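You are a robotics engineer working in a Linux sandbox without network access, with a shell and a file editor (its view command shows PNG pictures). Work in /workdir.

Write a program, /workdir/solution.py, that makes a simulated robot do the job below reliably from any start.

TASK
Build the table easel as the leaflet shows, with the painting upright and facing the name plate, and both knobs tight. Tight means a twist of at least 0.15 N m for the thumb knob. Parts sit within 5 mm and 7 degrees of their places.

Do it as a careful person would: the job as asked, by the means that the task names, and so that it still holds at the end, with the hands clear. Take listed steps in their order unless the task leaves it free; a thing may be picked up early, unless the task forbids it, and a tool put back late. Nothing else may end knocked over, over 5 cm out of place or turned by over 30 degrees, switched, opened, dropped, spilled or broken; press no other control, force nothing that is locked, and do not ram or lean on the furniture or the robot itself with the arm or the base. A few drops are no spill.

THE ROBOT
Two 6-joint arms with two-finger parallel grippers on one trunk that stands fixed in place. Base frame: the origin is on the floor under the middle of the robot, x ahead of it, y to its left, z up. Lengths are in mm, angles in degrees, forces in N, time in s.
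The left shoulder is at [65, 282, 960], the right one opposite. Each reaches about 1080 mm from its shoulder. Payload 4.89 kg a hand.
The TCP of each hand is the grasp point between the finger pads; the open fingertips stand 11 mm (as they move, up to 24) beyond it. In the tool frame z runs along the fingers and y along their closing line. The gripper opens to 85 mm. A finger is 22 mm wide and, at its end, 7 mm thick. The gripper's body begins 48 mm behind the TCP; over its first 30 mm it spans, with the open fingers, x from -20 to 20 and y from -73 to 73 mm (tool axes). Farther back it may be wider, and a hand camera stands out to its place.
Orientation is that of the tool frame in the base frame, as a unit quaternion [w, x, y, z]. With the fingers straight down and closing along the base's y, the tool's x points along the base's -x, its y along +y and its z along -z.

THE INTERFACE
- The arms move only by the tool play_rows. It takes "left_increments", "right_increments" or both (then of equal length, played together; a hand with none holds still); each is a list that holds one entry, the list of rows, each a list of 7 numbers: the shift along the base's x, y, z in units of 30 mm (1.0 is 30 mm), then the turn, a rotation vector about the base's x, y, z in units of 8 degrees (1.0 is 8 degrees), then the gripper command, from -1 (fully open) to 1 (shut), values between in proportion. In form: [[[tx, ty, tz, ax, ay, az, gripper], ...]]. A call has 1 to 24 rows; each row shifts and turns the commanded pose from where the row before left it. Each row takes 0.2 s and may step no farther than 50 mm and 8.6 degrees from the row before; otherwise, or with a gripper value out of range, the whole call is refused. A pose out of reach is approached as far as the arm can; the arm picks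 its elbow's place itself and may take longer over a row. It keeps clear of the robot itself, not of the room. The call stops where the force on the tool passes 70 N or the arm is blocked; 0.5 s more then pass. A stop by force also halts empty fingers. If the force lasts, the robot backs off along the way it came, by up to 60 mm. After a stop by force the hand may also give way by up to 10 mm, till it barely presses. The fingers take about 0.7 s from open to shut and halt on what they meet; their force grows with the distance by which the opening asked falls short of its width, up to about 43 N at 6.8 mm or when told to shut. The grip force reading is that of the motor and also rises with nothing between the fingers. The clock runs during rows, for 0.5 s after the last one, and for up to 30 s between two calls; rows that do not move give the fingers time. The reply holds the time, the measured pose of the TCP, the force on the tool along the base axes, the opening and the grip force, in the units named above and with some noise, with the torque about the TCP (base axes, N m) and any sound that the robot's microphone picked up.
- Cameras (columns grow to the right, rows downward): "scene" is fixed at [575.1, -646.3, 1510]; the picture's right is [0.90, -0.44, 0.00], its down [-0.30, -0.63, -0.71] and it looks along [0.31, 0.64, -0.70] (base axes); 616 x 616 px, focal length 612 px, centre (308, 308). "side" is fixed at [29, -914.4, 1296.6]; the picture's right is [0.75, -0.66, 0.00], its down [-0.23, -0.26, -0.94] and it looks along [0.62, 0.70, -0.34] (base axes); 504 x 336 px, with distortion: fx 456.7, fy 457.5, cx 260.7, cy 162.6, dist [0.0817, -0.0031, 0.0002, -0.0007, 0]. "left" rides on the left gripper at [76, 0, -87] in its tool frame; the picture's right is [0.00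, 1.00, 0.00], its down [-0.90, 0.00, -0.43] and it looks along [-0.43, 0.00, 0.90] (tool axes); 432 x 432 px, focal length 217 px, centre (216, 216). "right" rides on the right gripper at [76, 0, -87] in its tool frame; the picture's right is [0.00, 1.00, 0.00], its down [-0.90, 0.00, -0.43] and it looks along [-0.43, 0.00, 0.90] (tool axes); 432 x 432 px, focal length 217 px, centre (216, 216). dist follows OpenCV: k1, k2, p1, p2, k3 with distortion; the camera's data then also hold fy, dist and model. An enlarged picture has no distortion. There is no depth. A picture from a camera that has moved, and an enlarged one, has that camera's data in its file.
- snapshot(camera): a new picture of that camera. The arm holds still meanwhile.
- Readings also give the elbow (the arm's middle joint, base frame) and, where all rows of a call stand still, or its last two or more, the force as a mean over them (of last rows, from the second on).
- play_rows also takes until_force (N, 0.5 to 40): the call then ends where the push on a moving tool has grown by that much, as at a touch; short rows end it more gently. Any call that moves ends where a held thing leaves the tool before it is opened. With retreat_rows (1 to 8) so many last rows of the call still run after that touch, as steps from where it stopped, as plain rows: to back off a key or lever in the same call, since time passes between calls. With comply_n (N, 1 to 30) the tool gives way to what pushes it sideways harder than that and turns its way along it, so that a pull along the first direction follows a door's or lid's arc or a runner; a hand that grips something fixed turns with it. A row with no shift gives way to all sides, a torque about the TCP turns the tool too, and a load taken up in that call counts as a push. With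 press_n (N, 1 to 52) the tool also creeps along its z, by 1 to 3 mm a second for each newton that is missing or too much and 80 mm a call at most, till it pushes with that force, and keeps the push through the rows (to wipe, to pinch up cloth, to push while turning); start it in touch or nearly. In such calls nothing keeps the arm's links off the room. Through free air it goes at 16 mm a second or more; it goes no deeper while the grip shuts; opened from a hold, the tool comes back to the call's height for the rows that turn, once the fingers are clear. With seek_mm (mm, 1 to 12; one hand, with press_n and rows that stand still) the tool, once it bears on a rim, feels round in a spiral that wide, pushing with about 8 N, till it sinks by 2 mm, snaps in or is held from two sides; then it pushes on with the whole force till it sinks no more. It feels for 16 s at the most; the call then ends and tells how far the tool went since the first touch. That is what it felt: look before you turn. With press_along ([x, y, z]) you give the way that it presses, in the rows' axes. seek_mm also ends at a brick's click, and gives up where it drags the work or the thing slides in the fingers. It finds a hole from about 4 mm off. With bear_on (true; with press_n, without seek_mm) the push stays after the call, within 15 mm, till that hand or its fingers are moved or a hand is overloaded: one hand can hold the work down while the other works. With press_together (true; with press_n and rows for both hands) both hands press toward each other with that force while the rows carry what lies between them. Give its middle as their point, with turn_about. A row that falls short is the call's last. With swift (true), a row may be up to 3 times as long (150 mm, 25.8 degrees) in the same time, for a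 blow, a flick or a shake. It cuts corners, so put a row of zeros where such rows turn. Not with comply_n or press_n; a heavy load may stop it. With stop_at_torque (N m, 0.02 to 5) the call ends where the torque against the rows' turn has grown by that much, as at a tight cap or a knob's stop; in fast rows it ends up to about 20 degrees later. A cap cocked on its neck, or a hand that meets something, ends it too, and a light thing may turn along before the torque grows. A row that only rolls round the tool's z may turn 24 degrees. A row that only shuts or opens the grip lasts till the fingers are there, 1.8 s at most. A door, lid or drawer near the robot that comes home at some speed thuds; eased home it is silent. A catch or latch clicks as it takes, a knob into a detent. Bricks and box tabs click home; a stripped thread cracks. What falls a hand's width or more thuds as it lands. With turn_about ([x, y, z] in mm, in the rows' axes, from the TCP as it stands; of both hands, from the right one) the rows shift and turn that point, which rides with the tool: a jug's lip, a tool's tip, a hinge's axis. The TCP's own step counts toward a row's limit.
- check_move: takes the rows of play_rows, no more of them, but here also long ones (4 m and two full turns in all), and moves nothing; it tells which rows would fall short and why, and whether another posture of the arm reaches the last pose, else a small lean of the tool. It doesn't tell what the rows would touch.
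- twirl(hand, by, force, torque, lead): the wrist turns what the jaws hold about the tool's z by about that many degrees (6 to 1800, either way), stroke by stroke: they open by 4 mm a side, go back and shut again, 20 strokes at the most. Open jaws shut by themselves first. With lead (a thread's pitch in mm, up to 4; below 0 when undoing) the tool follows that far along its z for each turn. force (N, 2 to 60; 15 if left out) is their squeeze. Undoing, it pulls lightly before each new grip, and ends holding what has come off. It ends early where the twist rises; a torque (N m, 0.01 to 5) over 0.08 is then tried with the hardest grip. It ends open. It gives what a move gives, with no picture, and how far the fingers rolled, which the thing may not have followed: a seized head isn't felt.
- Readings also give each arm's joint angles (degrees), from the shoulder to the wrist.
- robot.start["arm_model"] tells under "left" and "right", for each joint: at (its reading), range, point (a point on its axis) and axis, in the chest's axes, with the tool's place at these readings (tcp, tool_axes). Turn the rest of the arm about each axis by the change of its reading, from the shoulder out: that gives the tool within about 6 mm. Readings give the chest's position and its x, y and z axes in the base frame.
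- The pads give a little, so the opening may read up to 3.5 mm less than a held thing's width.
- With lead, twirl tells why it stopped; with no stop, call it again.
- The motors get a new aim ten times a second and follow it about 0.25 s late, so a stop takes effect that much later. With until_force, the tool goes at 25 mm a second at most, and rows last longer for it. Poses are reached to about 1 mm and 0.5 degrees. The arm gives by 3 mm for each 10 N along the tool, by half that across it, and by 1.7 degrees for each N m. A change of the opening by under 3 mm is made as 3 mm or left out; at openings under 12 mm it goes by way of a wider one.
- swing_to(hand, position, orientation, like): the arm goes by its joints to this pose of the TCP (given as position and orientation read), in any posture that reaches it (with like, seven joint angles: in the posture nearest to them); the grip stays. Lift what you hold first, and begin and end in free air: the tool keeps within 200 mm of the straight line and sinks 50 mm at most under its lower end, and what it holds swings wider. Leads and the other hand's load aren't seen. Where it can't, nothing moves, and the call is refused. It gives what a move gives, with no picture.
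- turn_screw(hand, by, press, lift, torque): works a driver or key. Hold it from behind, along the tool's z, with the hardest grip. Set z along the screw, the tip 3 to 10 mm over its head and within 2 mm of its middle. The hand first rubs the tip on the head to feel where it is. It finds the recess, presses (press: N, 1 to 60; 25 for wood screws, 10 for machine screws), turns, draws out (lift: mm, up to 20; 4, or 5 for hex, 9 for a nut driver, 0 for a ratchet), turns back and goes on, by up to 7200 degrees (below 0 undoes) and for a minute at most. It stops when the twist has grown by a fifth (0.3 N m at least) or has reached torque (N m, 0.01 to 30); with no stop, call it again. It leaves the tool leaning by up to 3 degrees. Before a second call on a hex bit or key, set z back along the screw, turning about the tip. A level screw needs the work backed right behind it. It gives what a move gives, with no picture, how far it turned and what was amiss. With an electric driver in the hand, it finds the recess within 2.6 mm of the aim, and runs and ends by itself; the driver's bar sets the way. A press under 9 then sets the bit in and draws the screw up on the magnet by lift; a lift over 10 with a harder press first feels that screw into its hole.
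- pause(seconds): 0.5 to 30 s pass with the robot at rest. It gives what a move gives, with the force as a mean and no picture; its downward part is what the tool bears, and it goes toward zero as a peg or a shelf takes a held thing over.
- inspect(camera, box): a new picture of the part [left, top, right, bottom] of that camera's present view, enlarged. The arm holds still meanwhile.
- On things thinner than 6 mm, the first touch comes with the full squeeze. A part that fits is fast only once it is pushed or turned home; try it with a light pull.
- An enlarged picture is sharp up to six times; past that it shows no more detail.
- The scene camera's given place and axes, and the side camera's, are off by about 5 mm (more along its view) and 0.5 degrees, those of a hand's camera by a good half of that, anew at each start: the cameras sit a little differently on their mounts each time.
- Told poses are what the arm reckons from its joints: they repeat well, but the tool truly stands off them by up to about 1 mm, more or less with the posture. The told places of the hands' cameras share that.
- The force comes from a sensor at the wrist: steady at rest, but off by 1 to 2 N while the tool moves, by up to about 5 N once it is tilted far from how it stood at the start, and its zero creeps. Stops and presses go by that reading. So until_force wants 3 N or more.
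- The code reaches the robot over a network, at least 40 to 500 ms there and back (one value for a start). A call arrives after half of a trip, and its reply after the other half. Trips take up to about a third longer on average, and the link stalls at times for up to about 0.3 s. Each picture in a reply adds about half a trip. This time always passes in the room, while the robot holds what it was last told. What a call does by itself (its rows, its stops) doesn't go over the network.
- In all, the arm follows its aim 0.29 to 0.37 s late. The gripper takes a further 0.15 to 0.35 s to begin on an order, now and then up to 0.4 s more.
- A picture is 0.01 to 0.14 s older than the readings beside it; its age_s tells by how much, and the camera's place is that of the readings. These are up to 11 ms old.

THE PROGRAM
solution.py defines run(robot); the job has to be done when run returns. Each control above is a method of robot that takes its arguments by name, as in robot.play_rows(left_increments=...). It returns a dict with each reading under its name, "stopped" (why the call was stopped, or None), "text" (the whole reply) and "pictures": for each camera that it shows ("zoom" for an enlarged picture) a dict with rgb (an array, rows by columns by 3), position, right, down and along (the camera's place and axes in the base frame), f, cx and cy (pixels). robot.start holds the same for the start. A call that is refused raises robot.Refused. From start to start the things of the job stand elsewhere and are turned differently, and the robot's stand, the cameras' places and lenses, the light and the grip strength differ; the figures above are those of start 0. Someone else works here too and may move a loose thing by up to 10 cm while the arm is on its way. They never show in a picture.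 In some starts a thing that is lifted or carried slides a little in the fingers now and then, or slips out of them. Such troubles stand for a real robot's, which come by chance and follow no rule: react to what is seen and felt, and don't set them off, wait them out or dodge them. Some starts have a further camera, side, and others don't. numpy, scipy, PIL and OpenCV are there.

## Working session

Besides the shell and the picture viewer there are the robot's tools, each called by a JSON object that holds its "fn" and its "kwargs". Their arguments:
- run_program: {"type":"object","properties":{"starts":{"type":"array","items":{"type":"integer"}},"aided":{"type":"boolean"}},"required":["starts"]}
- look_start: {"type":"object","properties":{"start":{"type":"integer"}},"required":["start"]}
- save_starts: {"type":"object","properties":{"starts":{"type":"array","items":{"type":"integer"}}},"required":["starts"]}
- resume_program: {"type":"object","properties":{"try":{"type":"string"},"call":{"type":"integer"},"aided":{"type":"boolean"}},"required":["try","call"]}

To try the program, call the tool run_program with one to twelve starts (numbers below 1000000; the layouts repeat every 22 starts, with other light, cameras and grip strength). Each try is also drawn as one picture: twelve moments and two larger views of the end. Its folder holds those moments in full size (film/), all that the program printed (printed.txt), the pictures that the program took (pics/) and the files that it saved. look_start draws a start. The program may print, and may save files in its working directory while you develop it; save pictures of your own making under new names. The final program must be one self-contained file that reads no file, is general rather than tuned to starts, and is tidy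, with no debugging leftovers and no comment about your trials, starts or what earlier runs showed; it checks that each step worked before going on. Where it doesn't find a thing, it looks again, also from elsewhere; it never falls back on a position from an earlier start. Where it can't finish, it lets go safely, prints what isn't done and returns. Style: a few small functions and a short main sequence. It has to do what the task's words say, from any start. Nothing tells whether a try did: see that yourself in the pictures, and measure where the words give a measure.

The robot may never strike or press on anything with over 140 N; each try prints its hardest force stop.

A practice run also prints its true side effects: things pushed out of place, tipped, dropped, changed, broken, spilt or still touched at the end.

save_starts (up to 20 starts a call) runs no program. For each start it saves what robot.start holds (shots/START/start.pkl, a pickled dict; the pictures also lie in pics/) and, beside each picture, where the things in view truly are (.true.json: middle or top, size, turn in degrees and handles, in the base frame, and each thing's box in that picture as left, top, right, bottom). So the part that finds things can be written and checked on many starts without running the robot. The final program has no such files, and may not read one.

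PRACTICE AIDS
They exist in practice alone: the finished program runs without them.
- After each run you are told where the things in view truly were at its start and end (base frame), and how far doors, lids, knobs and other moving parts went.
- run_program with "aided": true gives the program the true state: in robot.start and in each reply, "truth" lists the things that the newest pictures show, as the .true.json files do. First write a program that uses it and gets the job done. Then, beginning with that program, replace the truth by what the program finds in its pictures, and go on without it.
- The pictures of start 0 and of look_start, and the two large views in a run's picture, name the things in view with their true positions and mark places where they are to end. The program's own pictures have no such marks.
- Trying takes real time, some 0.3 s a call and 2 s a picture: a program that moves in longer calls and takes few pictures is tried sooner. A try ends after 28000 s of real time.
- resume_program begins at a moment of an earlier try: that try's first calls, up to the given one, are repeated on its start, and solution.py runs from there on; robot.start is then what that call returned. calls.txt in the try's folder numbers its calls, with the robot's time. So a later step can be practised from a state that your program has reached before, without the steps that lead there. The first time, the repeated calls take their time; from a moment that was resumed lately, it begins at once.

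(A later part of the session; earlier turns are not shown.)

```bash
cd /workdir/dev; cat a_geometry.py b_vision.py
```

```text
"""Builds the table easel: posts, collars, ledge, painting, clamp bar, rail, knobs, crest, plate.

Poses are 4 x 4 matrices in the base frame (mm, degrees). A part's frame lies in the middle of
its underside, with x along its length and -y toward its front.
"""
from contextlib import suppress
from copy import copy
from functools import cache, cached_property
from heapq import heappop, heappush
from itertools import islice, product, takewhile

import cv2
import numpy as np
from numpy.linalg import inv, norm
from numpy.lib.stride_tricks import sliding_window_view
from scipy.ndimage import gaussian_filter1d, maximum_filter, maximum_filter1d
from scipy.spatial.transform import Rotation

TABLE = 740.0
X, Y, Z = np.eye(3)


class Trouble(Exception):
    """A step did not work out; lost is a part that is not where it was thought to be."""

    def __init__(self, text, lost=None):
        super().__init__(text)
        self.lost = lost


# ---------------------------------------------------------------- poses

def shift(x=0.0, y=0.0, z=0.0):
    T = np.eye(4)
    T[:3, 3] = x, y, z
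    return T


def turn(vector, about=(0, 0, 0)):
    """Rotation by a rotation vector (degrees) about a point."""
    T = np.eye(4)
    T[:3, :3] = Rotation.from_rotvec(vector, degrees=True).as_matrix()
    T[:3, 3] = about - T[:3, :3] @ about
    return T


def carry(T, points):
    return np.asarray(points, float) @ T[:3, :3].T + T[:3, 3]


def gap(A, B):
    """Shift and rotation vector that lead from pose A to pose B."""
    return B[:3, 3] - A[:3, 3], Rotation.from_matrix(B[:3, :3] @ A[:3, :3].T).as_rotvec(degrees=True)


def line(A, B, step=40.0, angle=7.0):
    """Evenly spaced poses from A (left out) to B."""
    d, r = gap(A, B)
    n = int(max(norm(d) / step, norm(r) / angle)) + 1
    return [shift(*d * k / n) @ turn(r * k / n, A[:3, 3]) @ A for k in range(1, n + 1)]


def heading(T):
    return np.degrees(np.arctan2(T[1, 0], T[0, 0]))


def upright(T):
    return T[2, 2] > 0.9995


def over(T, height):
    """A tool pose drawn back, upward if it can be, square to the line along which the fingers close."""
    up = Z - T[2, 1] * T[:3, 1] - T[2, 1] ** 4 * T[:3, 2]
    return shift(*height * up / norm(up)) @ T


def tool(point, yaw=0.0, lean=0.0):
    """Fingers down at a point; they lean toward the heading yaw, away from the camera."""
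    return shift(*point) @ turn(yaw * Z) @ turn((180 - lean) * Y)


def twist(slide=(0, 0, 0), axis=(0, 0, 0), about=(0, 0, 0)):
    """A small motion: a slide (mm) and a turn (degrees) about a point."""
    w = np.radians(axis)
    return np.r_[slide - np.cross(w, about), w]


def flow(motion):
    """The rigid motion that a twist leads to."""
    v, w = motion[:3], motion[3:]
    return shift(*v + np.cross(w, v) / 2 + np.cross(w, np.cross(w, v)) / 6) @ turn(np.degrees(w))


# ---------------------------------------------------------------- the parts' shapes

def oblong(lx, ly, z, x=0.0, y=0.0):
    return np.array([(x + a * lx / 2, y + b * ly / 2, z) for a, b in ((1, 1), (-1, 1), (-1, -1), (1, -1))])


def circle(r, z, n=12):
    a = (np.arange(n) + 0.5) * 2 * np.pi / n
    return np.c_[r * np.cos(a), r * np.sin(a), np.full(n, z)]


def edge(a, b, face, other, outline=False):
    """Samples along an edge: point, step to the next, normals of both faces, seen only as an outline."""
    n = max(2, round(norm(b - a) / 0.7))
    rest = np.r_[(b - a) / (n + 1), face / norm(face), other / norm(other), outline]
    return [np.r_[a + (b - a) * (k + 1) / (n + 1), rest] for k in range(n)]


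def loft(*rings, round_=False):
    """Edges of the convex body that spans these polygons."""
    rings = np.array(rings)
    along = np.roll(rings, -1, 1) - rings
    sides = np.cross(along[:-1], np.diff(rings, axis=0))
    cap = np.cross(along[0, 0], along[0, 1])
    faces = [np.tile(-cap, (rings.shape[1], 1)), *sides, np.tile(cap, (rings.shape[1], 1))]
    out = []
    for i, k in product(range(len(rings)), range(rings.shape[1])):
        out += edge(rings[i, k], rings[i, k] + along[i, k], faces[i][k], faces[i + 1][k])
        if i:
            out += edge(rings[i - 1, k], rings[i, k], faces[i][k], faces[i][k - 1], round_)
    return out


def block(lx, ly, top, bottom=0.0):
    return loft(oblong(lx, ly, bottom), oblong(lx, ly, top))


def rim(ring, normal=Z):
    return [s for a, b in zip(ring, np.roll(ring, -1, 0)) for s in edge(a, b, normal, normal)]


def bores(ring, depth, places):
    """Rims of holes that go right through, at these places along x."""
    return [s for x in places for s in rim(ring + (x, 0, depth)) + rim(ring + (x, 0, 0), -Z)]


SPAN = 88.0                              # posts to either side of the easel's middle
POST_LINE, SLOT_LINE = 7.0, -37.3        # sockets and name plate slot in the base
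SHOULDER = 166.0                         # a post's wood; the stud stands on it
HOLE, MORTISE = oblong(15.4, 15.4, 0), oblong(21.4, 7.4, 0)
DISC = circle(25, 0, n=24)[:, [1, 2, 0]] + (0, 0, 36)
STAMP = [oblong(64 - d, 18.6 - d, -3.1)[:, [0, 2, 1]] + 22 * Z for d in (0, 2.4)]
# Edges of one half of the open gripper that its own camera sees (tool frame).
JAW = np.array([
    [(11, -49.72, -25.5), (11, -49.47, 4.88)], [(11, -44.35, -25.72), (11, -44.37, 4.74)],
    [(11, -48.59, -26.97), (11, -44.59, -26.75)], [(8.56, -50.05, 10.81), (8.56, -44.48, 10.44)],
    [(-11, -42.97, -25.28), (-11, -42.98, 2.79)], [(4.98, -42.98, 10.74), (-5.01, -42.98, 10.74)],
    [(18.16, -31, -48.18), (18.16, -20.95, -59.94)], [(18.39, -39.55, -56.09), (18.39, -32.43, -64.44)],
    [(11.37, -14.59, -49.74), (11.37, -8.04, -49.75)], [(11.43, -6.96, -49.99), (11.43, -1.05, -51.58)],
    [(7.51, -66.49, -34.04), (7.51, -60.69, -31.85)], [(-10.05, -59.61, -54.09), (-10.05, -61.07, -42.72)]])
EDGES = {
    'base': block(230, 110, 30) + rim(oblong(72, 7.4, 30, 0, SLOT_LINE))
    + rim(oblong(15, 15, 30, SPAN, POST_LINE)) + rim(oblong(15, 15, 30, -SPAN, POST_LINE)),
    'post': loft(oblong(10, 10, 0), oblong(14, 14, 2), oblong(14, 14, SHOULDER - 2.7), oblong(10.4, 10.4, SHOULDER))
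    + loft(circle(3, SHOULDER), circle(3, 184.6), circle(2, 186), round_=True),
    'collar': block(27.5, 27.5, 19.75, 0.25) + bores(HOLE, 20, [0]),
    'ledge': block(220, 42, 18) + bores(HOLE, 18, [-SPAN, SPAN]) + rim(oblong(133, 10.6, 18)),
    'painting': block(130, 6, 90),
    'bar': block(220, 28, 16) + bores(HOLE, 16, [-SPAN, SPAN]) + rim(oblong(133, 10.6, 0), -Z),
    'rail': block(220, 26, 12) + bores(circle(4, 0, n=16), 12, [-SPAN, SPAN]) + bores(MORTISE, 12, [0]),
    'knob': loft(circle(13.5, 5.5), circle(13.5, 16), circle(9, 20), round_=True)
    + loft(circle(7.9, 0), circle(7.9, 5.5), round_=True) + rim(circle(3.5, 0), -Z),
    'crest': block(22, 7, 9) + block(30, 12, 15, 9) + loft(DISC - 6 * Y, DISC + 6 * Y, round_=True),
    'plate': block(70, 6, 34) + [s for ring in STAMP for s in rim(ring, -Y)],
    'post block': block(170, 60, 26),
    'panel block': block(170, 110, 18),
    'leaflet': block(196, 426, 268),
    'fingers': [s for a, b in np.r_[JAW, JAW * (1, -1, 1)] for s in edge(a, b, X, X)],
}
EDGES = {kind: np.array(samples) for kind, samples in EDGES.items()}
OUTLINE = {kind: samples[::13, :3] for kind, samples in EDGES.items()}
SIZE = {kind: np.ptp(samples[:, :3], axis=0) for kind, samples in EDGES.items()}
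# Solid boxes of each kind of part: length, width, bottom, top.
SOLIDS = {kind: [(lx, ly, 0, lz)] for kind, (lx, ly, lz) in SIZE.items()}
SOLIDS['fingers'] = []
SOLIDS['leaflet'] = [(196, 426, 0, 90), (132, 426, 90, 180), (68, 426, 180, 268)]
SOLIDS['post'] = [(10, 10, 0, SHOULDER), (14, 14, 2, SHOULDER - 3), (4.2, 4.2, SHOULDER, 184.6)]
SOLIDS['knob'] = [(11, 11, 0, 20), (19, 19, 5.5, 16), (26, 7, 5.5, 16), (7, 26, 5.5, 16)]
SOLIDS['crest'] = [(22, 7, 0, 9), (30, 12, 9, 56), (48, 12, 29, 43), (12, 12, 56, 60)]


class Part:
    def __init__(self, kind, T):
        self.kind, self.T = kind, T

    def at(self, x=0.0, y=0.0, z=0.0):
        return carry(self.T, (x, y, z))

    def middle(self):
        return self.at(z=SIZE[self.kind][2] / 2)

    def points(self):
        return carry(self.T, OUTLINE[self.kind])


class Solids:
    """The boxes of some parts, for questions of distance and of sight."""
    front = 0.0                          # x of the table's front edge, once it is seen

    def __init__(self, parts):
        boxes = [(inv(p.T @ shift(z=(lo + hi) / 2)), (lx / 2, ly / 2, (hi - lo) / 2))
                 for p in parts for lx, ly, lo, hi in SOLIDS[p.kind]]
        self.frames = np.array([b[0] for b in boxes]).reshape(-1, 4, 4)
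        self.half = np.array([b[1] for b in boxes]).reshape(-1, 1, 3)

    def local(self, points):
        return points @ self.frames[:, :3, :3].transpose(0, 2, 1) + self.frames[:, None, :3, 3]

    def distance(self, points):
        out = np.abs(self.local(points)) - self.half
        return (norm(np.maximum(out, 0), axis=2) + np.minimum(out.max(2), 0)).min(0, initial=1e3)

    def clearance(self, balls, table=TABLE):
        """The least distance of these balls from the solids and the table."""
        off_table = np.maximum(balls[:, 2] - table, self.front - 2 - balls[:, 0])
        return (np.minimum(self.distance(balls[:, :3]), off_table) - balls[:, 3]).min()

    def hide(self, eye, points):
        start, half = self.local(eye[None]), self.half - 0.3
        ray = self.local(points) - start + 1e-9
        a, b = (-half - start) / ray, (half - start) / ray
        enter, leave = np.minimum(a, b).max(2), np.maximum(a, b).min(2)
        return ((enter < leave) & (enter < 1) & (leave > 0)).any(0)


# ---------------------------------------------------------------- the arm's shape

UPPER, FORE, ASIDE, WRIST, HAND = 425.0, 392.2, 133.3, 100.0, 242.0


def joints(side, T):
    """Swing, upper arm, elbow, wrist pitch, wrist yaw and roll (radians), or None if out of reach."""
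    z = T[:3, 2]
    w = T[:3, 3] - HAND * z - (60, side * 420, 960)
    if np.hypot(w[0], w[1]) < 280:
        return None
    swing = np.arctan2(w[1], w[0]) + side * np.arcsin(ASIDE / np.hypot(w[0], w[1]))
    ahead, left = np.array([[np.cos(swing), np.sin(swing), 0], [-np.sin(swing), np.cos(swing), 0]])
    link = np.array([-z[2] * left[1], z[2] * left[0], z[0] * left[1] - z[1] * left[0]])
    link /= norm(link) + 1e-9
    r, h = (w - WRIST * link) @ ahead, w[2] - WRIST * link[2]
    bend = (r * r + h * h - UPPER ** 2 - FORE ** 2) / (2 * UPPER * FORE)
    pitch = np.arctan2(link[2], link @ ahead)
    roll = np.arctan2(T[:3, 1] @ link, -T[:3, 0] @ link)
    if not -0.8 < bend < 0.985 or abs(roll) > 2.95 or abs(z @ left) > 0.88 or not -1.0 < pitch < 1.65:
        return None
    elbow = np.arccos(bend)
    upper = np.arctan2(r, h) - np.arctan2(FORE * np.sin(elbow), UPPER + FORE * bend)
    return np.array([swing, upper, elbow, pitch, np.arcsin(z @ left), roll])


def links(side, q):
    """Tool pose and the balls (x, y, z, radius) of forearm and wrist at these joint angles."""
    swing, upper, elbow, pitch, yaw, roll = q
    ahead, left = np.array([[np.cos(swing), np.sin(swing), 0], [-np.sin(swing), np.cos(swing), 0]])
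    knee = (60, side * 420, 960) + UPPER * (np.sin(upper) * ahead + np.cos(upper) * Z)
    end = knee + FORE * (np.sin(upper + elbow) * ahead + np.cos(upper + elbow) * Z)
    link = np.cos(pitch) * ahead + np.sin(pitch) * Z
    z = np.cos(yaw) * (np.sin(pitch) * ahead - np.cos(pitch) * Z) + np.sin(yaw) * left
    across = np.cos(yaw) * left - np.sin(yaw) * (np.sin(pitch) * ahead - np.cos(pitch) * Z)
    first = end - side * ASIDE * left
    T = shift(*first + WRIST * link + HAND * z)
    T[:3, :3] = np.c_[np.sin(roll) * across - np.cos(roll) * link, np.cos(roll) * across + np.sin(roll) * link, z]
    balls = np.r_[np.linspace(knee, end, 9), np.linspace(end + side * 30 * left, first, 5),
                  np.linspace(first - 30 * link, first + WRIST * link, 4), [first + WRIST * link - 30 * z]]
    return T, np.c_[balls, np.full(len(balls), 52.0)]


def fingertip(opening):
    """How far the fingertips stand beyond the TCP."""
    return np.sqrt(57.0 ** 2 - (opening / 2 - 5) ** 2) - 32.0


@cache
def gripper(opening):
    """Balls (x, y, z, radius) of the gripper in the tool frame."""
    tip, y = fingertip(opening), opening / 2
    finger = [(x, y + 3.5, tip - 3.5 - 7 * k, 3.6) for x in (-7.5, 0, 7.5) for k in range(5)]
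    finger += [(x, y + dy, tip - dz, r) for x in (-6, 6)
               for dy, dz, r in ((8, 27, 7), (12, 40, 9), (22, 50, 11))]
    finger += [(x, dy, z, 13) for x in (-7, 7) for dy, z in
               ((10, -61), (28, -61), (44 + y * 0.38, tip - 66), (48 + y * 0.28, -75), (46 + y * 0.3, -92))]
    finger += [(x, y + 10 + k * (6 - y), tip - 42 - k * (14 + tip), 9) for x in (-10, 10) for k in (0, 0.3, 0.6)]
    body = [(0, 0, -85, 27), (0, 0, -112, 39)] + [(0, 0, z, 43) for z in (-140, -170, -200)]
    body += [(x, dy, z, 13) for dy in (-7, 7) for x, z in ((-45, -102), (-45, -120), (50, -125))]
    body += [(x, dy, z, 12) for dy in (-9, 9) for x, z in ((80, -97), (73, -107), (87, -109), (80, -118))]
    return np.r_[finger, np.array(finger) * (1, -1, 1, 1), body]


def placed(T, balls):
    return np.c_[carry(T, balls[:, :3]), balls[:, 3]]


# ---------------------------------------------------------------- fitting parts to pictures

class View:
    """A picture, its camera's pose, and the balls of the robot that may hide things in it."""

    def __init__(self, picture, eye, balls):
        self.rgb, self.eye, self.balls = picture['rgb'], eye, balls
        self.f, self.centre = picture['f'], np.array([picture['cx'], picture['cy']]) - 0.5

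    @cached_property
    def image(self):
        return 16 * np.sqrt(self.rgb.astype(np.float32) + 8)

    def project(self, points):
        p = carry(inv(self.eye), points)
        return self.centre + self.f * p[..., :2] / np.maximum(p[..., 2:], 1)

    def sample(self, pixels):
        u, v = np.clip(pixels, -9, 9999).astype(np.float32).reshape(len(pixels), -1, 2).transpose(2, 0, 1)
        values = cv2.remap(self.image, u, v, cv2.INTER_LINEAR, borderMode=cv2.BORDER_REPLICATE)
        return values.reshape(*pixels.shape[:-1], 3)

    def shows(self, points, border=5):
        """Which points lie in the picture and not behind the robot."""
        pixels = self.project(points)
        inside = ((pixels > border) & (pixels < np.array(self.rgb.shape[1::-1]) - border)).all(1)
        rays, balls = points[inside] - self.eye[:3, 3], self.balls[:, :3] - self.eye[:3, 3]
        along = np.clip(rays @ balls.T, 0, (rays ** 2).sum(1, keepdims=True)) / norm(rays, axis=1, keepdims=True)
        miss = (balls ** 2).sum(1) - 2 * along * (rays @ balls.T) / norm(rays, axis=1, keepdims=True) + along ** 2
        inside[inside] = (miss > (self.balls[:, 3] + 1) ** 2).all(1)
        return inside


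def visible_edges(part, view, others):
    """Points, some 2 pixels apart, and directions of those edges of a part that the view shows."""
    samples, eye = EDGES[part.kind], view.eye[:3, 3]
    sight = carry(inv(part.T), eye) - samples[:, :3]
    one, two = ((samples[:, k:k + 3] * sight).sum(1) / norm(sight, axis=1) for k in (6, 9))
    samples = samples[(one * two < 0) | ((np.minimum(one, two) > 0.2) & (samples[:, 12] == 0))]
    points, directions = carry(part.T, samples[:, :3]), samples[:, 3:6] @ part.T[:3, :3].T
    run = np.cumsum(np.minimum(norm(view.project(points + directions) - view.project(points), axis=1), 2))
    seen = np.diff(run // 2, prepend=0) > 0
    seen[seen] = view.shows(points[seen])
    seen[seen] = ~Solids([part, *others]).hide(eye, points[seen])
    return points[seen], directions[seen]


def edge_profiles(part, views, others, reach, most=800):
    """For visible edge points: pixels moved per unit twist, and the contrast across the edge."""
    gains, profiles = [np.zeros((0, 6))], [np.zeros((0, 2 * reach + 1))]
    edges = [visible_edges(part, view, others) for view in views]
    every = sum(len(points) for points, _ in edges) // most + 1
    for view, (points, directions) in zip(views, edges):
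        points, directions = points[::every], directions[::every]
        if not len(points):
            continue
        pixels = view.project(points)
        along = view.project(points + directions) - pixels
        along /= norm(along, axis=1, keepdims=True) + 1e-9
        across = along[:, ::-1] * (1, -1)
        gain = np.stack([((view.project(points + 0.01 * e) - pixels) * across).sum(1) for e in (X, Y, Z)], 1) * 100
        grid = (pixels[:, None, None] + np.arange(-reach - 3, reach + 4)[:, None, None] * across[:, None, None]
                + np.arange(-2, 3)[:, None] * along[:, None, None])
        contrast = norm(gaussian_filter1d(view.sample(grid).mean(2), 1.0, axis=1, order=1), axis=2)[:, 3:-3]
        gains.append(np.c_[gain, np.cross(points, gain)])
        profiles.append(contrast)
    return np.vstack(gains), np.vstack(profiles)


def edge_offsets(profiles, width):
    """Where the nearest clear edge lies in each profile (pixels), and how much it is trusted."""
    reach, rows = profiles.shape[1] // 2, np.arange(len(profiles))
    middle = profiles[:, 1:-1]
    peaks = middle * (middle >= profiles[:, :-2]) * (middle > profiles[:, 2:])
    best = (peaks * np.exp(-0.5 * (np.arange(1 - reach, reach) / width) ** 2)).argmax(1)
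    a, b, c = (profiles[rows, best + k] for k in range(3))
    offsets = best + 1 - reach + np.clip(0.5 * (c - a) / (2 * b - a - c + 1e-6), -0.5, 0.5)
    clear = peaks[rows, best] ** 2 / (peaks[rows, best] ** 2 + 3.0 ** 2)
    return offsets, clear / (1 + (offsets / (0.6 * width)) ** 2) ** 2


def say(gains):
    """Each edge point's share in telling the freedoms apart: a few end points may outweigh a long side."""
    share = (gains @ inv(gains.T @ gains + 30 * np.eye(gains.shape[1])) * gains).sum(1)
    share = np.minimum(share, 15 * share.mean()) + 0.25 * share.mean()
    return share / share.sum()


def best_steps(part, views, others, freedoms):
    """Distinct moves within the freedoms, best first, that lay the most edge points on contrast."""
    gains = edge_profiles(part, views, others, 1)[0] @ freedoms.T
    if len(gains) < 8:
        return
    reach = int(min(150, np.abs(gains).sum(1).max())) + 4
    chosen = np.searchsorted(np.cumsum(say(gains)), np.arange(0.5, 250) / 250)
    gains, profiles = gains[chosen], edge_profiles(part, views, others, reach)[1][chosen]
    spans, pitch = np.percentile(np.abs(gains), 90, axis=0), 1.5
    while np.prod(2 * (spans // pitch) + 1) > 12000:
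        pitch *= 1.1
    slack = int(pitch * 0.5)
    support = maximum_filter1d(profiles / (profiles + 6.0), 2 * slack + 1, axis=1)
    support = gaussian_filter1d(support, 0.5 + slack / 2, axis=1)
    axes = [np.arange(-n, n + 1) / max(n, 1) for n in spans // pitch]
    grid = np.stack(np.meshgrid(*axes), -1).reshape(-1, len(axes))
    columns = np.clip(np.rint(grid @ gains.T).astype(int) + reach, 0, 2 * reach)
    score = support[np.arange(len(gains)), columns].mean(1) * (1 - 0.02 * (grid ** 2).sum(1))
    while score.max() > 0:
        best = score.argmax()
        yield grid[best]
        score[np.percentile(np.abs(columns - columns[best]), 85, axis=1) < 1.5 * pitch + 2] = 0


def match(part, views, others, freedoms=None):
    """The share of a part's visible edges that the views show where they should be."""
    gains, profiles = edge_profiles(part, views, others, 9)
    if len(gains) < 8:
        return 0.0
    offsets, trust = edge_offsets(profiles, 1.5)
    return np.average((trust > 0.12) / (1 + (offsets / 1.3) ** 6), weights=None if freedoms is None else say(gains @ freedoms.T))


def fit(part, views, others, freedoms, tries=4, noise=2.0):
    """Moves a part onto its edges in the views, and gives its match there.

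    freedoms are twists, each as large as its doubt; noise is the doubt of an edge point in pixels.
    """
    freedoms, best = np.array(freedoms), (0.0, 0.0, part.T)
    for moved in islice(best_steps(part, views, others, freedoms), tries):
        guess = Part(part.kind, flow(moved @ freedoms) @ part.T)
        moved = moved + 0.3 * next(best_steps(guess, views, others, 0.3 * freedoms), 0)
        for width in (4.0, 3.0, 2.0, 2.0, 1.5):
            guess.T = flow(moved @ freedoms) @ part.T
            gains, profiles = edge_profiles(guess, views, others, 9)
            offsets, trust = edge_offsets(profiles, width)
            gains = gains @ freedoms.T
            weighted = gains.T * trust / noise ** 2
            moved += np.linalg.solve(weighted @ gains + np.eye(len(moved)), weighted @ offsets - moved)
        guess.T = flow(moved @ freedoms) @ part.T
        quality = match(guess, views, others, freedoms)
        best = max(best, (quality - 0.003 * moved @ moved, quality, guess.T), key=lambda option: option[0])
        if quality > 0.97:
            break
    _, quality, part.T = best
    return quality


def lying(part, mm=8.0, degrees=5.0, tilt=0.3, height=0.3):
    """Freedoms of a part that rests on something level: the doubts of place, turn, tilt and height."""
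    foot = part.at()
    return [twist(mm * X), twist(mm * Y), twist(axis=degrees * Z, about=part.middle()), twist(height * Z),
            twist(axis=tilt * X, about=foot), twist(axis=tilt * Y, about=foot)]


def true_lens(picture, mount):
    """Where a hand's camera truly sits in the tool frame, from how it sees the open fingers."""
    view, fingers = View(picture, mount, np.zeros((0, 4))), Part('fingers', np.eye(4))
    fit(fingers, [view], [], [twist(mm) for mm in (7 * X, 5 * Y, 9 * Z)])
    freedoms = [twist(2 * e) for e in (X, Y, Z)] + [twist(axis=0.25 * e, about=mount[:3, 3]) for e in (X, Y, Z)]
    quality = fit(fingers, [view], [], freedoms, noise=0.5)
    return inv(fingers.T) @ mount if quality > 0.7 else None
```

```bash
cd /workdir/dev; cat c_robot.py d_plan.py
```

```text
# ---------------------------------------------------------------- the hands

def camera_pose(picture):
    T = shift(*picture['position'])
    T[:3, :3] = Rotation.from_matrix(np.c_[picture['right'], picture['down'], picture['along']]).as_matrix()
    return T


class Hand:
    """One arm with its gripper and camera."""

    def __init__(self, cell, name, side):
        self.cell, self.name, self.side = cell, name, side
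        self.aim = self.pose()                                  # the commanded pose
        self.opening, self.asked = 85.0, 85.0
        self.held = self.hold = None                            # a part, and its pose in the tool frame
        self.source = None                                      # where the held part came from
        self.picture = cell.robot.start['pictures'][name]
        self.mount = inv(self.aim) @ camera_pose(self.picture)  # the camera as told
        self.lens = self.mount                                  # the camera as calibrated
        self.home = tool((440, side * 400, 1060))

    def reading(self, what):
        return self.cell.readings[f'{self.name}_{what}']

    def pose(self):
        T = shift(*self.reading('position'))
        T[:3, :3] = Rotation.from_quat(np.roll(self.reading('orientation'), -1)).as_matrix()
        return T

    def balls(self, T=None, opening=None):
        """The balls of gripper, wrist and forearm with the tool at T; None if out of reach."""
        q = joints(self.side, self.aim if T is None else T)
        if q is None and T is not None:
            return None
        balls = placed(self.aim if T is None else T, gripper(self.opening if opening is None else opening))
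        return balls if q is None else np.r_[balls, links(self.side, q)[1]]

    def occluders(self, T):
        """The gripper's balls that stand before its own camera."""
        balls = gripper(self.opening)
        return placed(T, balls[norm(balls[:, :3] - self.lens[:3, 3], axis=1) > 45])

    def room(self, T, solids, opening=None, load=None):
        """The least distance of the arm at T, and of its load (tool frame), from the solids."""
        balls = self.balls(T, opening)
        if balls is None:
            return -1e3
        if load is not None:
            balls = np.r_[balls, np.c_[carry(T, load), np.zeros(len(load))]]
        return solids.clearance(balls, TABLE - 4)

    def note(self, reply):
        self.cell.readings.update(reply)
        if self.held:
            self.held.T = self.pose() @ self.hold
        return reply['stopped']

    def follow(self, poses, rest=0, **options):
        """Plays rows through these poses and tells why they stopped early, if they did."""
        poses = list(poses) + [poses[-1] if poses else self.aim] * rest
        for i in range(0, len(poses), 24):
            path = [self.aim] + poses[i:i + 24]
            rows = [[*(d / 30).tolist(), *(r / 8).tolist(), 1 - self.asked / 42.5]
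                    for d, r in map(gap, path, path[1:])]
            stopped = self.note(self.cell.robot.play_rows(**{f'{self.name}_increments': [rows]}, **options))
            self.aim = self.pose() if stopped else path[-1]
            if stopped and "row's line" in stopped:
                way = path[-1][:3, 3] - path[0][:3, 3]
                self.aim = shift(*way * (way @ (self.aim - path[0])[:3, 3]) / (way @ way)) @ path[0]
            if self.held and ('left the tool' in (stopped or '') or self.reading('opening') < self.opening - 3.5):
                self.slipped()
            if stopped:
                return stopped
        return None

    def slipped(self):
        """Gives the load up for lost, unless the fingers have caught it again by its top."""
        part, self.held = self.held, None
        self.follow([], rest=4)
        self.opening = max(0.0, float(self.reading('opening')))
        if self.opening > 2.5:
            top = carry(self.aim, fingertip(self.opening) * Z)[2] + 10
            self.held, self.hold = part, inv(self.aim) @ shift(z=top - part.points()[:, 2].max()) @ part.T
        raise Trouble(f'the {part.kind} slipped in the fingers', part)

    def move(self, T, step=40.0, rest=0):
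        """Goes straight to T."""
        self.glide(line(self.aim, T, step), rest)

    def glide(self, poses, rest=0):
        stopped = self.follow(poses, rest)
        if stopped:
            raise Trouble(f'the {self.name} hand {stopped}')

    def open(self, opening):
        self.asked = float(np.clip(opening, 0, 85))
        self.follow([self.aim])
        self.opening = float(np.clip(self.reading('opening'), 0, 85))

    def raised(self, T, height):
        """Joint angles for T lifted by this much, and drawn in as far as the reach demands."""
        inward = (60, self.side * 420, T[2, 3]) - T[:3, 3]
        for pull in range(0, 260, 20):
            q = joints(self.side, shift(*height * Z + pull * inward / norm(inward)) @ T)
            if q is not None:
                return q
        raise Trouble(f'the {self.name} hand cannot reach there')

    def route(self, goal):
        """Poses that lead to the goal, over the lowest height that clears everything."""
        solids = self.cell.solids(but=[self.held])
        load = carry(self.hold, OUTLINE[self.held.kind]) if self.held else None
        ends = [self.room(T, solids, load=load) for T in (self.aim, goal)]
        best = (-1e9, None)
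        for height in (0, 830, 880, 930, 980, 1030, 1080, 1130, 1180):
            stops = [self.raised(T, max(0, h - T[2, 3])) for T, h in
                     ((self.aim, 0), (self.aim, height), (goal, height), (goal, 0))]
            path = []
            for a, b in zip(stops, stops[1:]):
                n = int(np.abs((b - a) * (1000, 900, 600, 400, 400, 200)).sum() / 22) + 1
                path += [links(self.side, a + (b - a) * k / n)[0] for k in range(1, n + 1)]
            spare = min(self.room(T, solids, load=load) - min(25, *(end - 2 + 0.25 * norm((T - E)[:3, 3])
                        for end, E in zip(ends, (self.aim, goal)))) for T in path)
            best = max(best, (spare, path), key=lambda option: option[0])
            if spare >= 0:
                break
        rows = [self.aim]
        for T, following in zip(best[1], best[1][1:]):
            d, r = gap(rows[-1], following)
            if norm(d) > 44 or norm(r) > 8:
                rows += line(rows[-1], T, 46, 8.3)
        return rows[1:] + line(rows[-1], goal, 46, 8.3)

    def travel(self, goal, rest=0):
        """Goes to the goal through free air, with the other hand at home."""
        for other in self.cell.hands:
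            if other is not self and goal is not self.home and norm((other.aim - other.home)[:3, 3]) > 5:
                other.travel(other.home)
        self.glide(self.route(goal), rest)
        d, r = gap(self.aim, self.pose())
        if rest and (norm(d) > 1.5 or norm(r) > 0.6):
            self.aim = self.pose()
            self.move(goal, rest=rest)

    def look(self, points=None, margin=0.0):
        """A picture from the hand's camera, enlarged to these points if any are given."""
        box = window(self.picture, self.aim @ self.lens, points, margin)
        picture = self.cell.robot.inspect(camera=self.name, box=box)['pictures']['zoom']
        T = camera_pose(picture) @ inv(self.mount)
        view = View(picture, T @ self.lens, self.occluders(T))
        view.tool = T
        return view


def window(picture, eye, points, margin):
    """The square of a camera's picture that holds these points and a margin (mm) around them."""
    size = picture['rgb'].shape[0]
    if points is None:
        return [0, 0, size, size]
    p = carry(inv(eye), points)
    pixels = np.clip((picture['cx'], picture['cy']) + picture['f'] * p[:, :2] / np.maximum(p[:, 2:], 1), 0, size)
    side = int(np.clip(np.ptp(pixels, axis=0).max() + 2 * margin * picture['f'] / p[:, 2].mean(), size / 5, size))
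    left, top = np.clip((pixels.min(0) + pixels.max(0) - side) / 2, 0, size - side).astype(int).tolist()
    return [left, top, left + side, top + side]


class Cell:
    """The robot and what it knows of the table."""

    def __init__(self, robot):
        self.robot, self.readings = robot, dict(robot.start)
        self.parts, self.seated, self.table = {}, [], None
        self.hands = [Hand(self, 'left', 1), Hand(self, 'right', -1)]

    def others(self, *but):
        return [part for part in self.parts.values() if part not in but]

    def solids(self, but=()):
        return Solids(self.others(*but))

    def look(self, points=None, margin=0.0):
        """A picture from the scene camera, enlarged to these points if any are given."""
        start = self.robot.start['pictures']['scene']
        box = window(start, camera_pose(start), points, margin)
        picture = self.robot.inspect(camera='scene', box=box)['pictures']['zoom']
        return View(picture, camera_pose(picture), np.vstack([hand.balls() for hand in self.hands]))


# ---------------------------------------------------------------- planning

SOCKET = 6.0                             # the sockets' floor above the table
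# The leaflet's steps in order: each part's seat in the base's frame.
SEATS = {
    'post 1': (SPAN, POST_LINE, SOCKET), 'post 2': (-SPAN, POST_LINE, SOCKET),
    'collar 1': (SPAN, POST_LINE, 30), 'collar 2': (-SPAN, POST_LINE, 30),
    'ledge': (0, POST_LINE, 50),
    'painting': (0, POST_LINE, 56),
    'bar': (0, POST_LINE, 137),
    'rail': (0, POST_LINE, SOCKET + SHOULDER),
    'knob 1': (SPAN, POST_LINE, SOCKET + SHOULDER + 12), 'knob 2': (-SPAN, POST_LINE, SOCKET + SHOULDER + 12),
    'crest': (0, POST_LINE, SOCKET + SHOULDER + 3),
    'plate': (0, SLOT_LINE, 20),
}
# Heights above the table at which a part's underside is clear of everything that it goes onto.
ENTRY = {'post': 30, 'painting': 68, 'crest': SOCKET + SHOULDER + 12, 'plate': 30}
ENTRY.update(dict.fromkeys(('collar', 'ledge', 'bar', 'rail', 'knob'), SOCKET + 186))
# Turns about z under which a part looks the same.
ALIKE = {'post': (0, 90, 180, 270), 'collar': (0, 90, 180, 270), 'knob': range(0, 360, 30),
         'ledge': (0, 180), 'bar': (0, 180), 'rail': (0, 180), 'crest': (0, 180)}
FLAT = ('collar', 'knob', 'ledge', 'bar', 'rail')
LIFT = 30.0


class Grip:
    """Where the tool stands in a part's frame, the width that it holds, and how awkward that is."""

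    def __init__(self, point, yaw, lean, width, depth=None, floor=2.5, cost=0.0):
        s, c = abs(np.sin(np.radians(lean))), np.cos(np.radians(lean))
        if depth is None:                # as deep as the floor allows
            depth = (point[2] - floor - 11 * s) / c
        self.T = tool(point, yaw, lean) @ shift(z=depth - fingertip(width))
        self.lean, self.width, self.open = lean, width, min(width + 18, 85)
        self.cost = cost + abs(lean) / 10


def bar_grips(width, height):
    return [Grip((x, 0, height / 2), yaw, lean, width, cost=abs(x) / 20)
            for x in (0, -20, 20, -45, 45) for yaw in (0, 180) for lean in (0, 15, 30, -15, -30)]


def hole_grips(kind, y, hole):
    """Grips for dragging: a corner of one finger in a square hole, the other finger outside."""
    half, grips = SIZE[kind] / 2, []
    for end, lean in product((1, -1), (25, 35, 42)):
        s, c = np.sin(np.radians(lean)), np.cos(np.radians(lean))
        for out, wall in ((end * X, half[0] - SPAN), (Y, half[1] - y), (-Y, half[1] + y)):
            width = wall - hole / 2
            for ahead in (np.cross(out, Z), np.cross(Z, out)):
                corner = ((end * SPAN, y, 2 * half[2] + 1.2 - hole * s * c) + out * (wall - width / 2)
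                          + ahead * hole * (s * s - 0.5))
                yaw = np.degrees(np.arctan2(ahead[1], ahead[0]))
                grips.append(Grip(corner + 11 * (c * ahead + s * Z), yaw, lean, width, 0, cost=40 / width))
                grips[-1].open = width + 8
    return grips


GRIPS = {
    'post': [Grip((0, 0, SHOULDER - 18), yaw, lean, 14, 14) for yaw in ALIKE['post'] for lean in (0, 15, 30, 40)],
    'collar': [Grip((0, 0, 12), yaw, lean, 28) for yaw in ALIKE['collar'] for lean in (0, 20, 35, 42, -35, -42)],
    'knob': [Grip((0, 0, 11), yaw, lean, 26, floor=4 - abs(lean) / 25) for yaw in ALIKE['knob'] for lean in (0, 20, 38, -35)],
    'ledge': bar_grips(42, 18), 'bar': bar_grips(28, 16), 'rail': bar_grips(26, 12),
    'painting': [Grip((x, 0, 77), yaw, lean, 6, 13, cost=abs(x) / 20)
                 for x in (0, -30, 30) for yaw in (0, 180) for lean in (0, 15, 30)],
    'crest': [Grip((0, 0, 42), yaw, lean, 12, 12) for yaw in (0, 180) for lean in (0, 15, 30, 40)]
    + [Grip((0, 0, 36), yaw, lean, 50, 10, cost=6) for yaw in (90, 270) for lean in (0, 25)],
    'plate': [Grip((0, 0, 25), 90, lean, 70, floor=13) for lean in (15, 22, 30, 40)]
    + [Grip((0, 0, 25), 270, -36, 70, floor=13)],
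}
DRAGS = {'base': hole_grips('base', POST_LINE, 15), 'ledge': hole_grips('ledge', 0, 15.4),
         'bar': hole_grips('bar', 0, 15.4)}


# Points at which a fallen part may be pinched.
PINCHES = {kind: [(x, 0, SIZE[kind][2] / 2) for x in (0, -35, 35, -65, 65)] for kind in ('ledge', 'bar', 'rail')}
PINCHES |= {'post': [(0, 0, z) for z in (155, 140, 120, 90, 55, 20)], 'collar': [(0, 0, 10)], 'knob': [(0, 0, 11)],
            'crest': [(0, 0, 36)], 'plate': [(0, 0, 20)], 'painting': list(product((0, -54, 54), [0], (79, 45, 11)))}
# Turns that lay a part on the table in ways that it keeps, the most useful first.
RESTS = dict.fromkeys(FLAT, (0 * X, 90 * Y, -90 * Y, 90 * X, -90 * X, 180 * X))
RESTS |= {'post': RESTS['bar'][1:5], 'crest': (90 * X, -90 * X), 'plate': (0 * X, -90 * X, 90 * X, 180 * X),
          'painting': RESTS['bar'][:3]}
PAD = np.array([(x, 0, -z) for x, z in product(range(-10, 11, 2), range(1, 28, 2)) if abs(x) < z + 8])


@cache
def pinches(kind):
    """Tool poses in a part's frame, from all round it, each with the width that it holds."""
    poses, middle = [], Z * SIZE[kind][2] / 2
    for axis, frame in enumerate((turn(90 * Z), np.eye(4), turn(90 * X))):
        width = SIZE[kind][axis]
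        for point, yaw, lean in product(PINCHES[kind] if width < 76 else [], (0, 180), range(0, 360, 15)):
            centre = np.where(np.arange(3) == axis, middle, point)
            poses.append((shift(*centre) @ frame @ tool((0, 0, 0), yaw, lean) @ shift(z=11 - fingertip(width)), width))
    return poses


def free_grips(kind, places):
    """Grips that suit a part in each of these places (pose, solids), as deep as what bears it allows."""
    body, margin = Solids([Part(kind, np.eye(4))]), min(2.2, SIZE[kind].min() / 5)
    for T, width in pinches(kind):
        upward = [pose[2, :3] @ T[:3, 2] for pose, _ in places]
        if max(upward) > (0.05 if kind == 'painting' else -0.4):
            continue
        for pose, solids in places * 2:
            T = inv(pose) @ over(pose @ T, max(0, margin - solids.clearance(placed(pose @ T, gripper(width)))))
        pads = [carry(T, PAD + (0, side * (width / 2 - 1.5), fingertip(width))) for side in (1, -1)]
        cover = 4 * min((body.distance(pad) < 0).sum() for pad in pads)
        balls = np.vstack([placed(inv(pose) @ over(pose @ T, up), gripper(width + 4))
                           for (pose, _), up in product(places, (0, 12, 24))])
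        if cover > 15 and (body.distance(balls[:, :3]) > balls[:, 3] + 1).all():
            cost = 300 / cover + norm(T[:3, 3] - Z * SIZE[kind][2] / 2) / 25 + sum(12 * (1 + u) ** 2 for u in upward)
            grip = Grip((0, 0, 0), 0, 0, width, 0, cost=cost + 10)
            grip.T = T
            yield grip


def strain(hand, poses, solids, opening):
    """How awkward these tool poses are for the arm; infinite if out of reach or in collision."""
    angles = [joints(hand.side, T) for T in poses]
    if any(q is None for q in angles):
        return np.inf
    room = min(hand.room(T, solids, opening) for T in poses)
    elbow, roll = np.degrees(min(q[2] for q in angles)), np.degrees(max(abs(q[5]) for q in angles))
    return np.inf if room < 2 else max(0, 35 - elbow) / 5 + (roll / 110) ** 3 + max(0, 6 - room)


def plan_carry(cell, part, goal, rise, before, after, seating=True):
    """The best (cost, hand, grip, goal) to lift a part from among 'before' and lower it among 'after'.

    Without 'before', only the setting down is planned.
    """
    plain = not before or (upright(part.T) and upright(goal))
    best, grips = (np.inf, None, None, None), GRIPS[part.kind] if plain else []
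    if not (seating and (plain or part.kind in FLAT)):
        grips = [*grips, *free_grips(part.kind, [(part.T, before), (goal, after)])]
    for grip, hand in product(grips, cell.hands):
        if grip.cost >= best[0] or (seating and part.kind == 'knob' and grip.lean):
            continue
        cost = grip.cost
        if before:
            cost += strain(hand, [over(part.T @ grip.T, z) for z in (0, LIFT)], before, grip.open)
        for yaw in ALIKE.get(part.kind, (0,)) if seating and before else (0,):
            if cost < best[0]:
                end = goal @ turn(yaw * Z)
                poses = [shift(z=z) @ end @ grip.T for z in np.linspace(0, rise, int(rise / 35) + 2)]
                total = cost + strain(hand, poses, after, min(grip.width + 8, 85))
                best = min(best, (total, hand, grip, end), key=lambda option: option[0])
    return best


def plan_seating(cell, name, site, away=(), source=None):
    """plan_carry for a step, with the easel built up to it on this site and some parts away."""
    part, done = cell.parts[name], list(SEATS)[:list(SEATS).index(name)]
    built = [Part('base', site)] + [Part(cell.parts[n].kind, site @ shift(*SEATS[n])) for n in done]
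    solids = Solids(built + cell.others(part, *away, *(cell.parts[n] for n in done + ['base'])))
    rise = ENTRY[part.kind] - SEATS[name][2] + 22
    source = source or (None if part in away else part)
    return plan_carry(cell, source or part, site @ shift(*SEATS[name]), rise, source and solids, solids)


def plan_drag(cell, part, goal, away=()):
    """The best (cost, hand, grip) to drag a part to the goal by one of its holes."""
    path, solids = [part.T] + line(part.T, goal, 30, 10), cell.solids(but=[part, *away])
    path += [shift(z=15) @ part.T, shift(z=15) @ goal]
    options = [(grip.cost + strain(hand, [T @ grip.T for T in path], solids, grip.open), hand, grip)
               for grip, hand in product(DRAGS[part.kind], cell.hands)]
    return min([(np.inf, None, None)] + options, key=lambda option: option[0])


def sweep(part, goal):
    """The room that a part takes on its way to the goal."""
    return Solids([Part(part.kind, T) for T in [part.T] + line(part.T, goal, 20, 8)])


def reach(point):
    """How far a point lies from the nearer shoulder."""
    return np.hypot(point[0] - 60, abs(point[1]) - 420)


def on_table(cell, points, margin):
    return ((points[..., :2] > cell.table[0] + margin) & (points[..., :2] < cell.table[1] - margin)).all()


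def choose_site(cell):
    """Where both arms can work on the base, and the parts that have to make way for it."""
    base, options = cell.parts['base'], []
    others = cell.others(base)
    outlines = [part.points() for part in others]
    spots = [shift(x, y, TABLE) @ turn((heading(base.T) + yaw) * Z)
             for x, y, yaw in product(range(660, 841, 20), range(-160, 161, 20), range(-90, 91, 15))]
    for site in [base.T] + spots:
        posts = carry(site, [SEATS['post 1'], SEATS['post 2']])
        left, right = (norm(posts[:, :2] - (60, y), axis=1) for y in (420, -420))
        stretch = max(left.mean(), right.mean(), np.minimum(left, right).max())
        if stretch > 870 or not on_table(cell, Part('base', site).points(), 8):
            continue
        swept = sweep(base, site)
        tower = Solids([Part('rail', site @ shift(y=POST_LINE))])
        away = [part for part, outline in zip(others, outlines) if swept.distance(outline).min() < 10
                or (part.kind in FLAT and tower.distance(part.at()[None])[0] < 70)]
        if all(part.kind in FLAT for part in away):
            d, r = gap(base.T, site)
            cost = 10 * len(away) + norm(d) / 50 + norm(r) / 30 + max(0, max(stretch, right.max()) - 830) / 8
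            options.append((cost, site, away))
    best, tried = (np.inf, None, None), 0
    for cost, site, away in sorted(options, key=lambda option: option[0]):
        if site is not base.T:
            cost += plan_drag(cell, base, site, away)[0]
        for name in ('plate', 'knob 1', 'knob 2', 'painting', 'crest', *list(SEATS)[:5], 'bar', 'rail'):
            if cost < best[0]:
                step = plan_seating(cell, name, site, away)[0]
                if np.isinf(step) and cell.parts[name].kind in FLAT:
                    step = 10 + plan_seating(cell, name, site, [*away, cell.parts[name]])[0]
                cost += step * 0.5
        best = min(best, (cost, site, away), key=lambda option: option[0])
        tried += np.isfinite(best[0])
        if tried >= 12:
            break
    if best[1] is None:
        raise Trouble('there is no place for the base within reach of both arms')
    return best[1:]


def resting(kind, way):
    """A part turned this way and laid on the table's plane, with its middle over the origin."""
    part = Part(kind, turn(way))
    return shift(*-part.middle()[:2], TABLE - part.points()[:, 2].min()) @ part.T


def free_spots(cell, part, lane, rest):
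    """A part at places on the table, nearest first, that are free and off the lane."""
    taken, here = cell.solids(but=[part]), part.middle()
    pitch, margin, yaws = (25, 24, range(0, 360, 30)) if upright(rest) else (60, 45, range(0, 360, 45))
    if part.kind == 'knob' and upright(rest) and upright(part.T):
        yaws = (heading(part.T),)
    spots = [(np.hypot(x - here[0], y - here[1]) + abs((yaw - heading(part.T) + 180) % 360 - 180) / 2, x, y, yaw)
             for x, y, yaw in product(range(600, 976, pitch), range(-650, 651, pitch), yaws)]
    for _, x, y, yaw in sorted(spots):
        spot = Part(part.kind, shift(x, y) @ turn(yaw * Z) @ rest)
        if reach((x, y)) < 940 and on_table(cell, spot.points(), margin):
            if min(taken.distance(spot.points()).min(), lane.distance(spot.points()).min()) > margin:
                yield spot


def can_turn(cell, part, rest, solids):
    """Whether a hand can take the part so as to lay it down in this way."""
    grips = free_grips(part.kind, [(part.T, solids), (rest, Solids([]))])
    return any(strain(hand, [part.T @ grip.T], solids, grip.open) < np.inf for grip in grips for hand in cell.hands)


def plan_relocation(cell, name, site, lane):
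    """The (spot, hand, grip) that brings a part nearest to being seated; no hand means a drag, no spot a slide."""
    part, solids = cell.parts[name], cell.solids(but=[cell.parts[name]])
    outlines = np.vstack([other.points() for other in cell.others(part)])
    rests = [resting(part.kind, way) for way in RESTS[part.kind]]
    rests = [rest for rest in rests if (upright(rest) and upright(part.T)) or can_turn(cell, part, rest, solids)]
    wishes = (lambda spot: upright(spot.T) and plan_seating(cell, name, site, source=spot)[0] < 9,
              lambda spot: plan_seating(cell, name, site, source=spot)[1],
              lambda spot: not upright(spot.T) and can_turn(cell, spot, resting(part.kind, 0 * X), solids),
              lambda spot: norm(spot.middle() - part.middle()) > 50 and norm(spot.middle()[:2] - (60, 0)) < 800)
    for wish, rest in product(wishes, rests):
        for spot in islice(filter(wish, free_spots(cell, part, lane, rest)), 150):
            _, hand, grip, _ = plan_carry(cell, part, spot.T, LIFT, solids, solids, seating=False)
            if hand or (part.kind in DRAGS and upright(part.T) and upright(spot.T)
                        and sweep(part, spot.T).distance(outlines).min() > 8 and plan_drag(cell, part, spot.T)[1]):
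                return spot.T, hand, grip
    return None, None, None


def presses(part):
    """Tool poses in a lying part's frame that set the fingertips on its top, each with its opening."""
    size, up = SIZE[part.kind], abs(part.T[2, :3]).argmax()
    along = np.where(np.arange(3) == up, 0, size).argmax()
    z, y = np.eye(3)[up] * np.sign(part.T[2, up]), np.eye(3)[along]
    face, opening = shift(*Z * size[2] / 2 + z * size[up] / 2), 80 if size[along] > 100 else 0
    face[:3, :3] = np.c_[np.cross(y, z), y, z]
    spots = ((0, 0), (5, 0), (-5, 0), (0, size[along] / 9), (0, -size[along] / 9))
    for spot, lean, yaw in product(spots, (0, 25, -25, 40), (0, 180, 90, 270)):
        if yaw % 180 == 0 or opening == 0 or part.kind == 'painting':
            spread = opening if yaw % 180 == 0 else 0.7 * opening
            yield face @ tool((*spot, abs(lean) / 8), yaw, lean) @ shift(z=-fingertip(spread)), spread


def slide_left(cell, part, solids):
    """How far a part has yet to slide to be gripped: into the open, or if it is too wide over the table's edge."""
    points = part.points()
    if part.kind == 'painting' and points[:, 2].max() < TABLE + 9:
        askew = np.degrees(np.arccos(np.clip(-part.T[0, 2], -1, 1)))
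        return max(0, abs(part.at(z=90)[0] - Solids.front + 32) - 4) + max(0, askew - 6)
    points[:, 2] = TABLE + 8
    inside = np.minimum(points[:, :2] - cell.table[0], cell.table[1] - points[:, :2]).min()
    return max(0, 24 - solids.distance(points).min()) + max(0, 10 - inside) + max(0, reach(part.middle()) - 860)


def slide_path(cell, part, solids):
    """Poses by which a part slides round the solids till no way is left; none if it is hemmed in."""
    room, middle = min(5, solids.distance(part.points()).min() - 0.5), part.middle()
    length = part.T[:3, SIZE[part.kind].argmax()]
    steps = 8 * turn(np.degrees(np.arctan2(length[1], length[0])) * Z)[:3, :2]
    turned = cache(lambda k: turn(6 * k * Z, middle) @ part.T)
    queue, seen = [(0, (0, 0, 0), 0, [part.T])], {(0, 0, 0)}
    while queue and len(seen) < 150000:
        rating, node, cost, path = heappop(queue)
        if rating == cost > 0:
            return path
        for step in product((-1, 0, 1), repeat=3):
            if (near := tuple(np.add(node, step))) not in seen:
                seen.add(near)
                moved = Part(part.kind, shift(*steps @ near[:2]) @ turned(near[2]))
                if on_table(cell, here := moved.middle(), 8) and solids.distance(moved.points()).min() > room:
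                    cramped = max(0, 100 - solids.distance(here[None] + 130 * Z)[0]) + max(0, reach(here) - 880)
                    total = cost + 3 * norm(step) + cramped / 5
                    heappush(queue, (total + 1.5 * slide_left(cell, moved, solids), near, total, path + [moved.T]))
    return []


def plan_slide(cell, part, path):
    """The (poses, hand, tool pose in the part's frame, opening) that slide a part farthest along a path."""
    solids = cell.solids(but=[part])
    options = [(list(takewhile(lambda T: hand.room(T @ press, solids, opening) > 3, path)), hand, press, opening)
               for (press, opening), hand in product(presses(part), cell.hands)]
    best = max(options, key=lambda option: len(option[0]))
    if len(best[0]) < 2:
        raise Trouble(f'the {part.kind} is out of reach')
    return best
```

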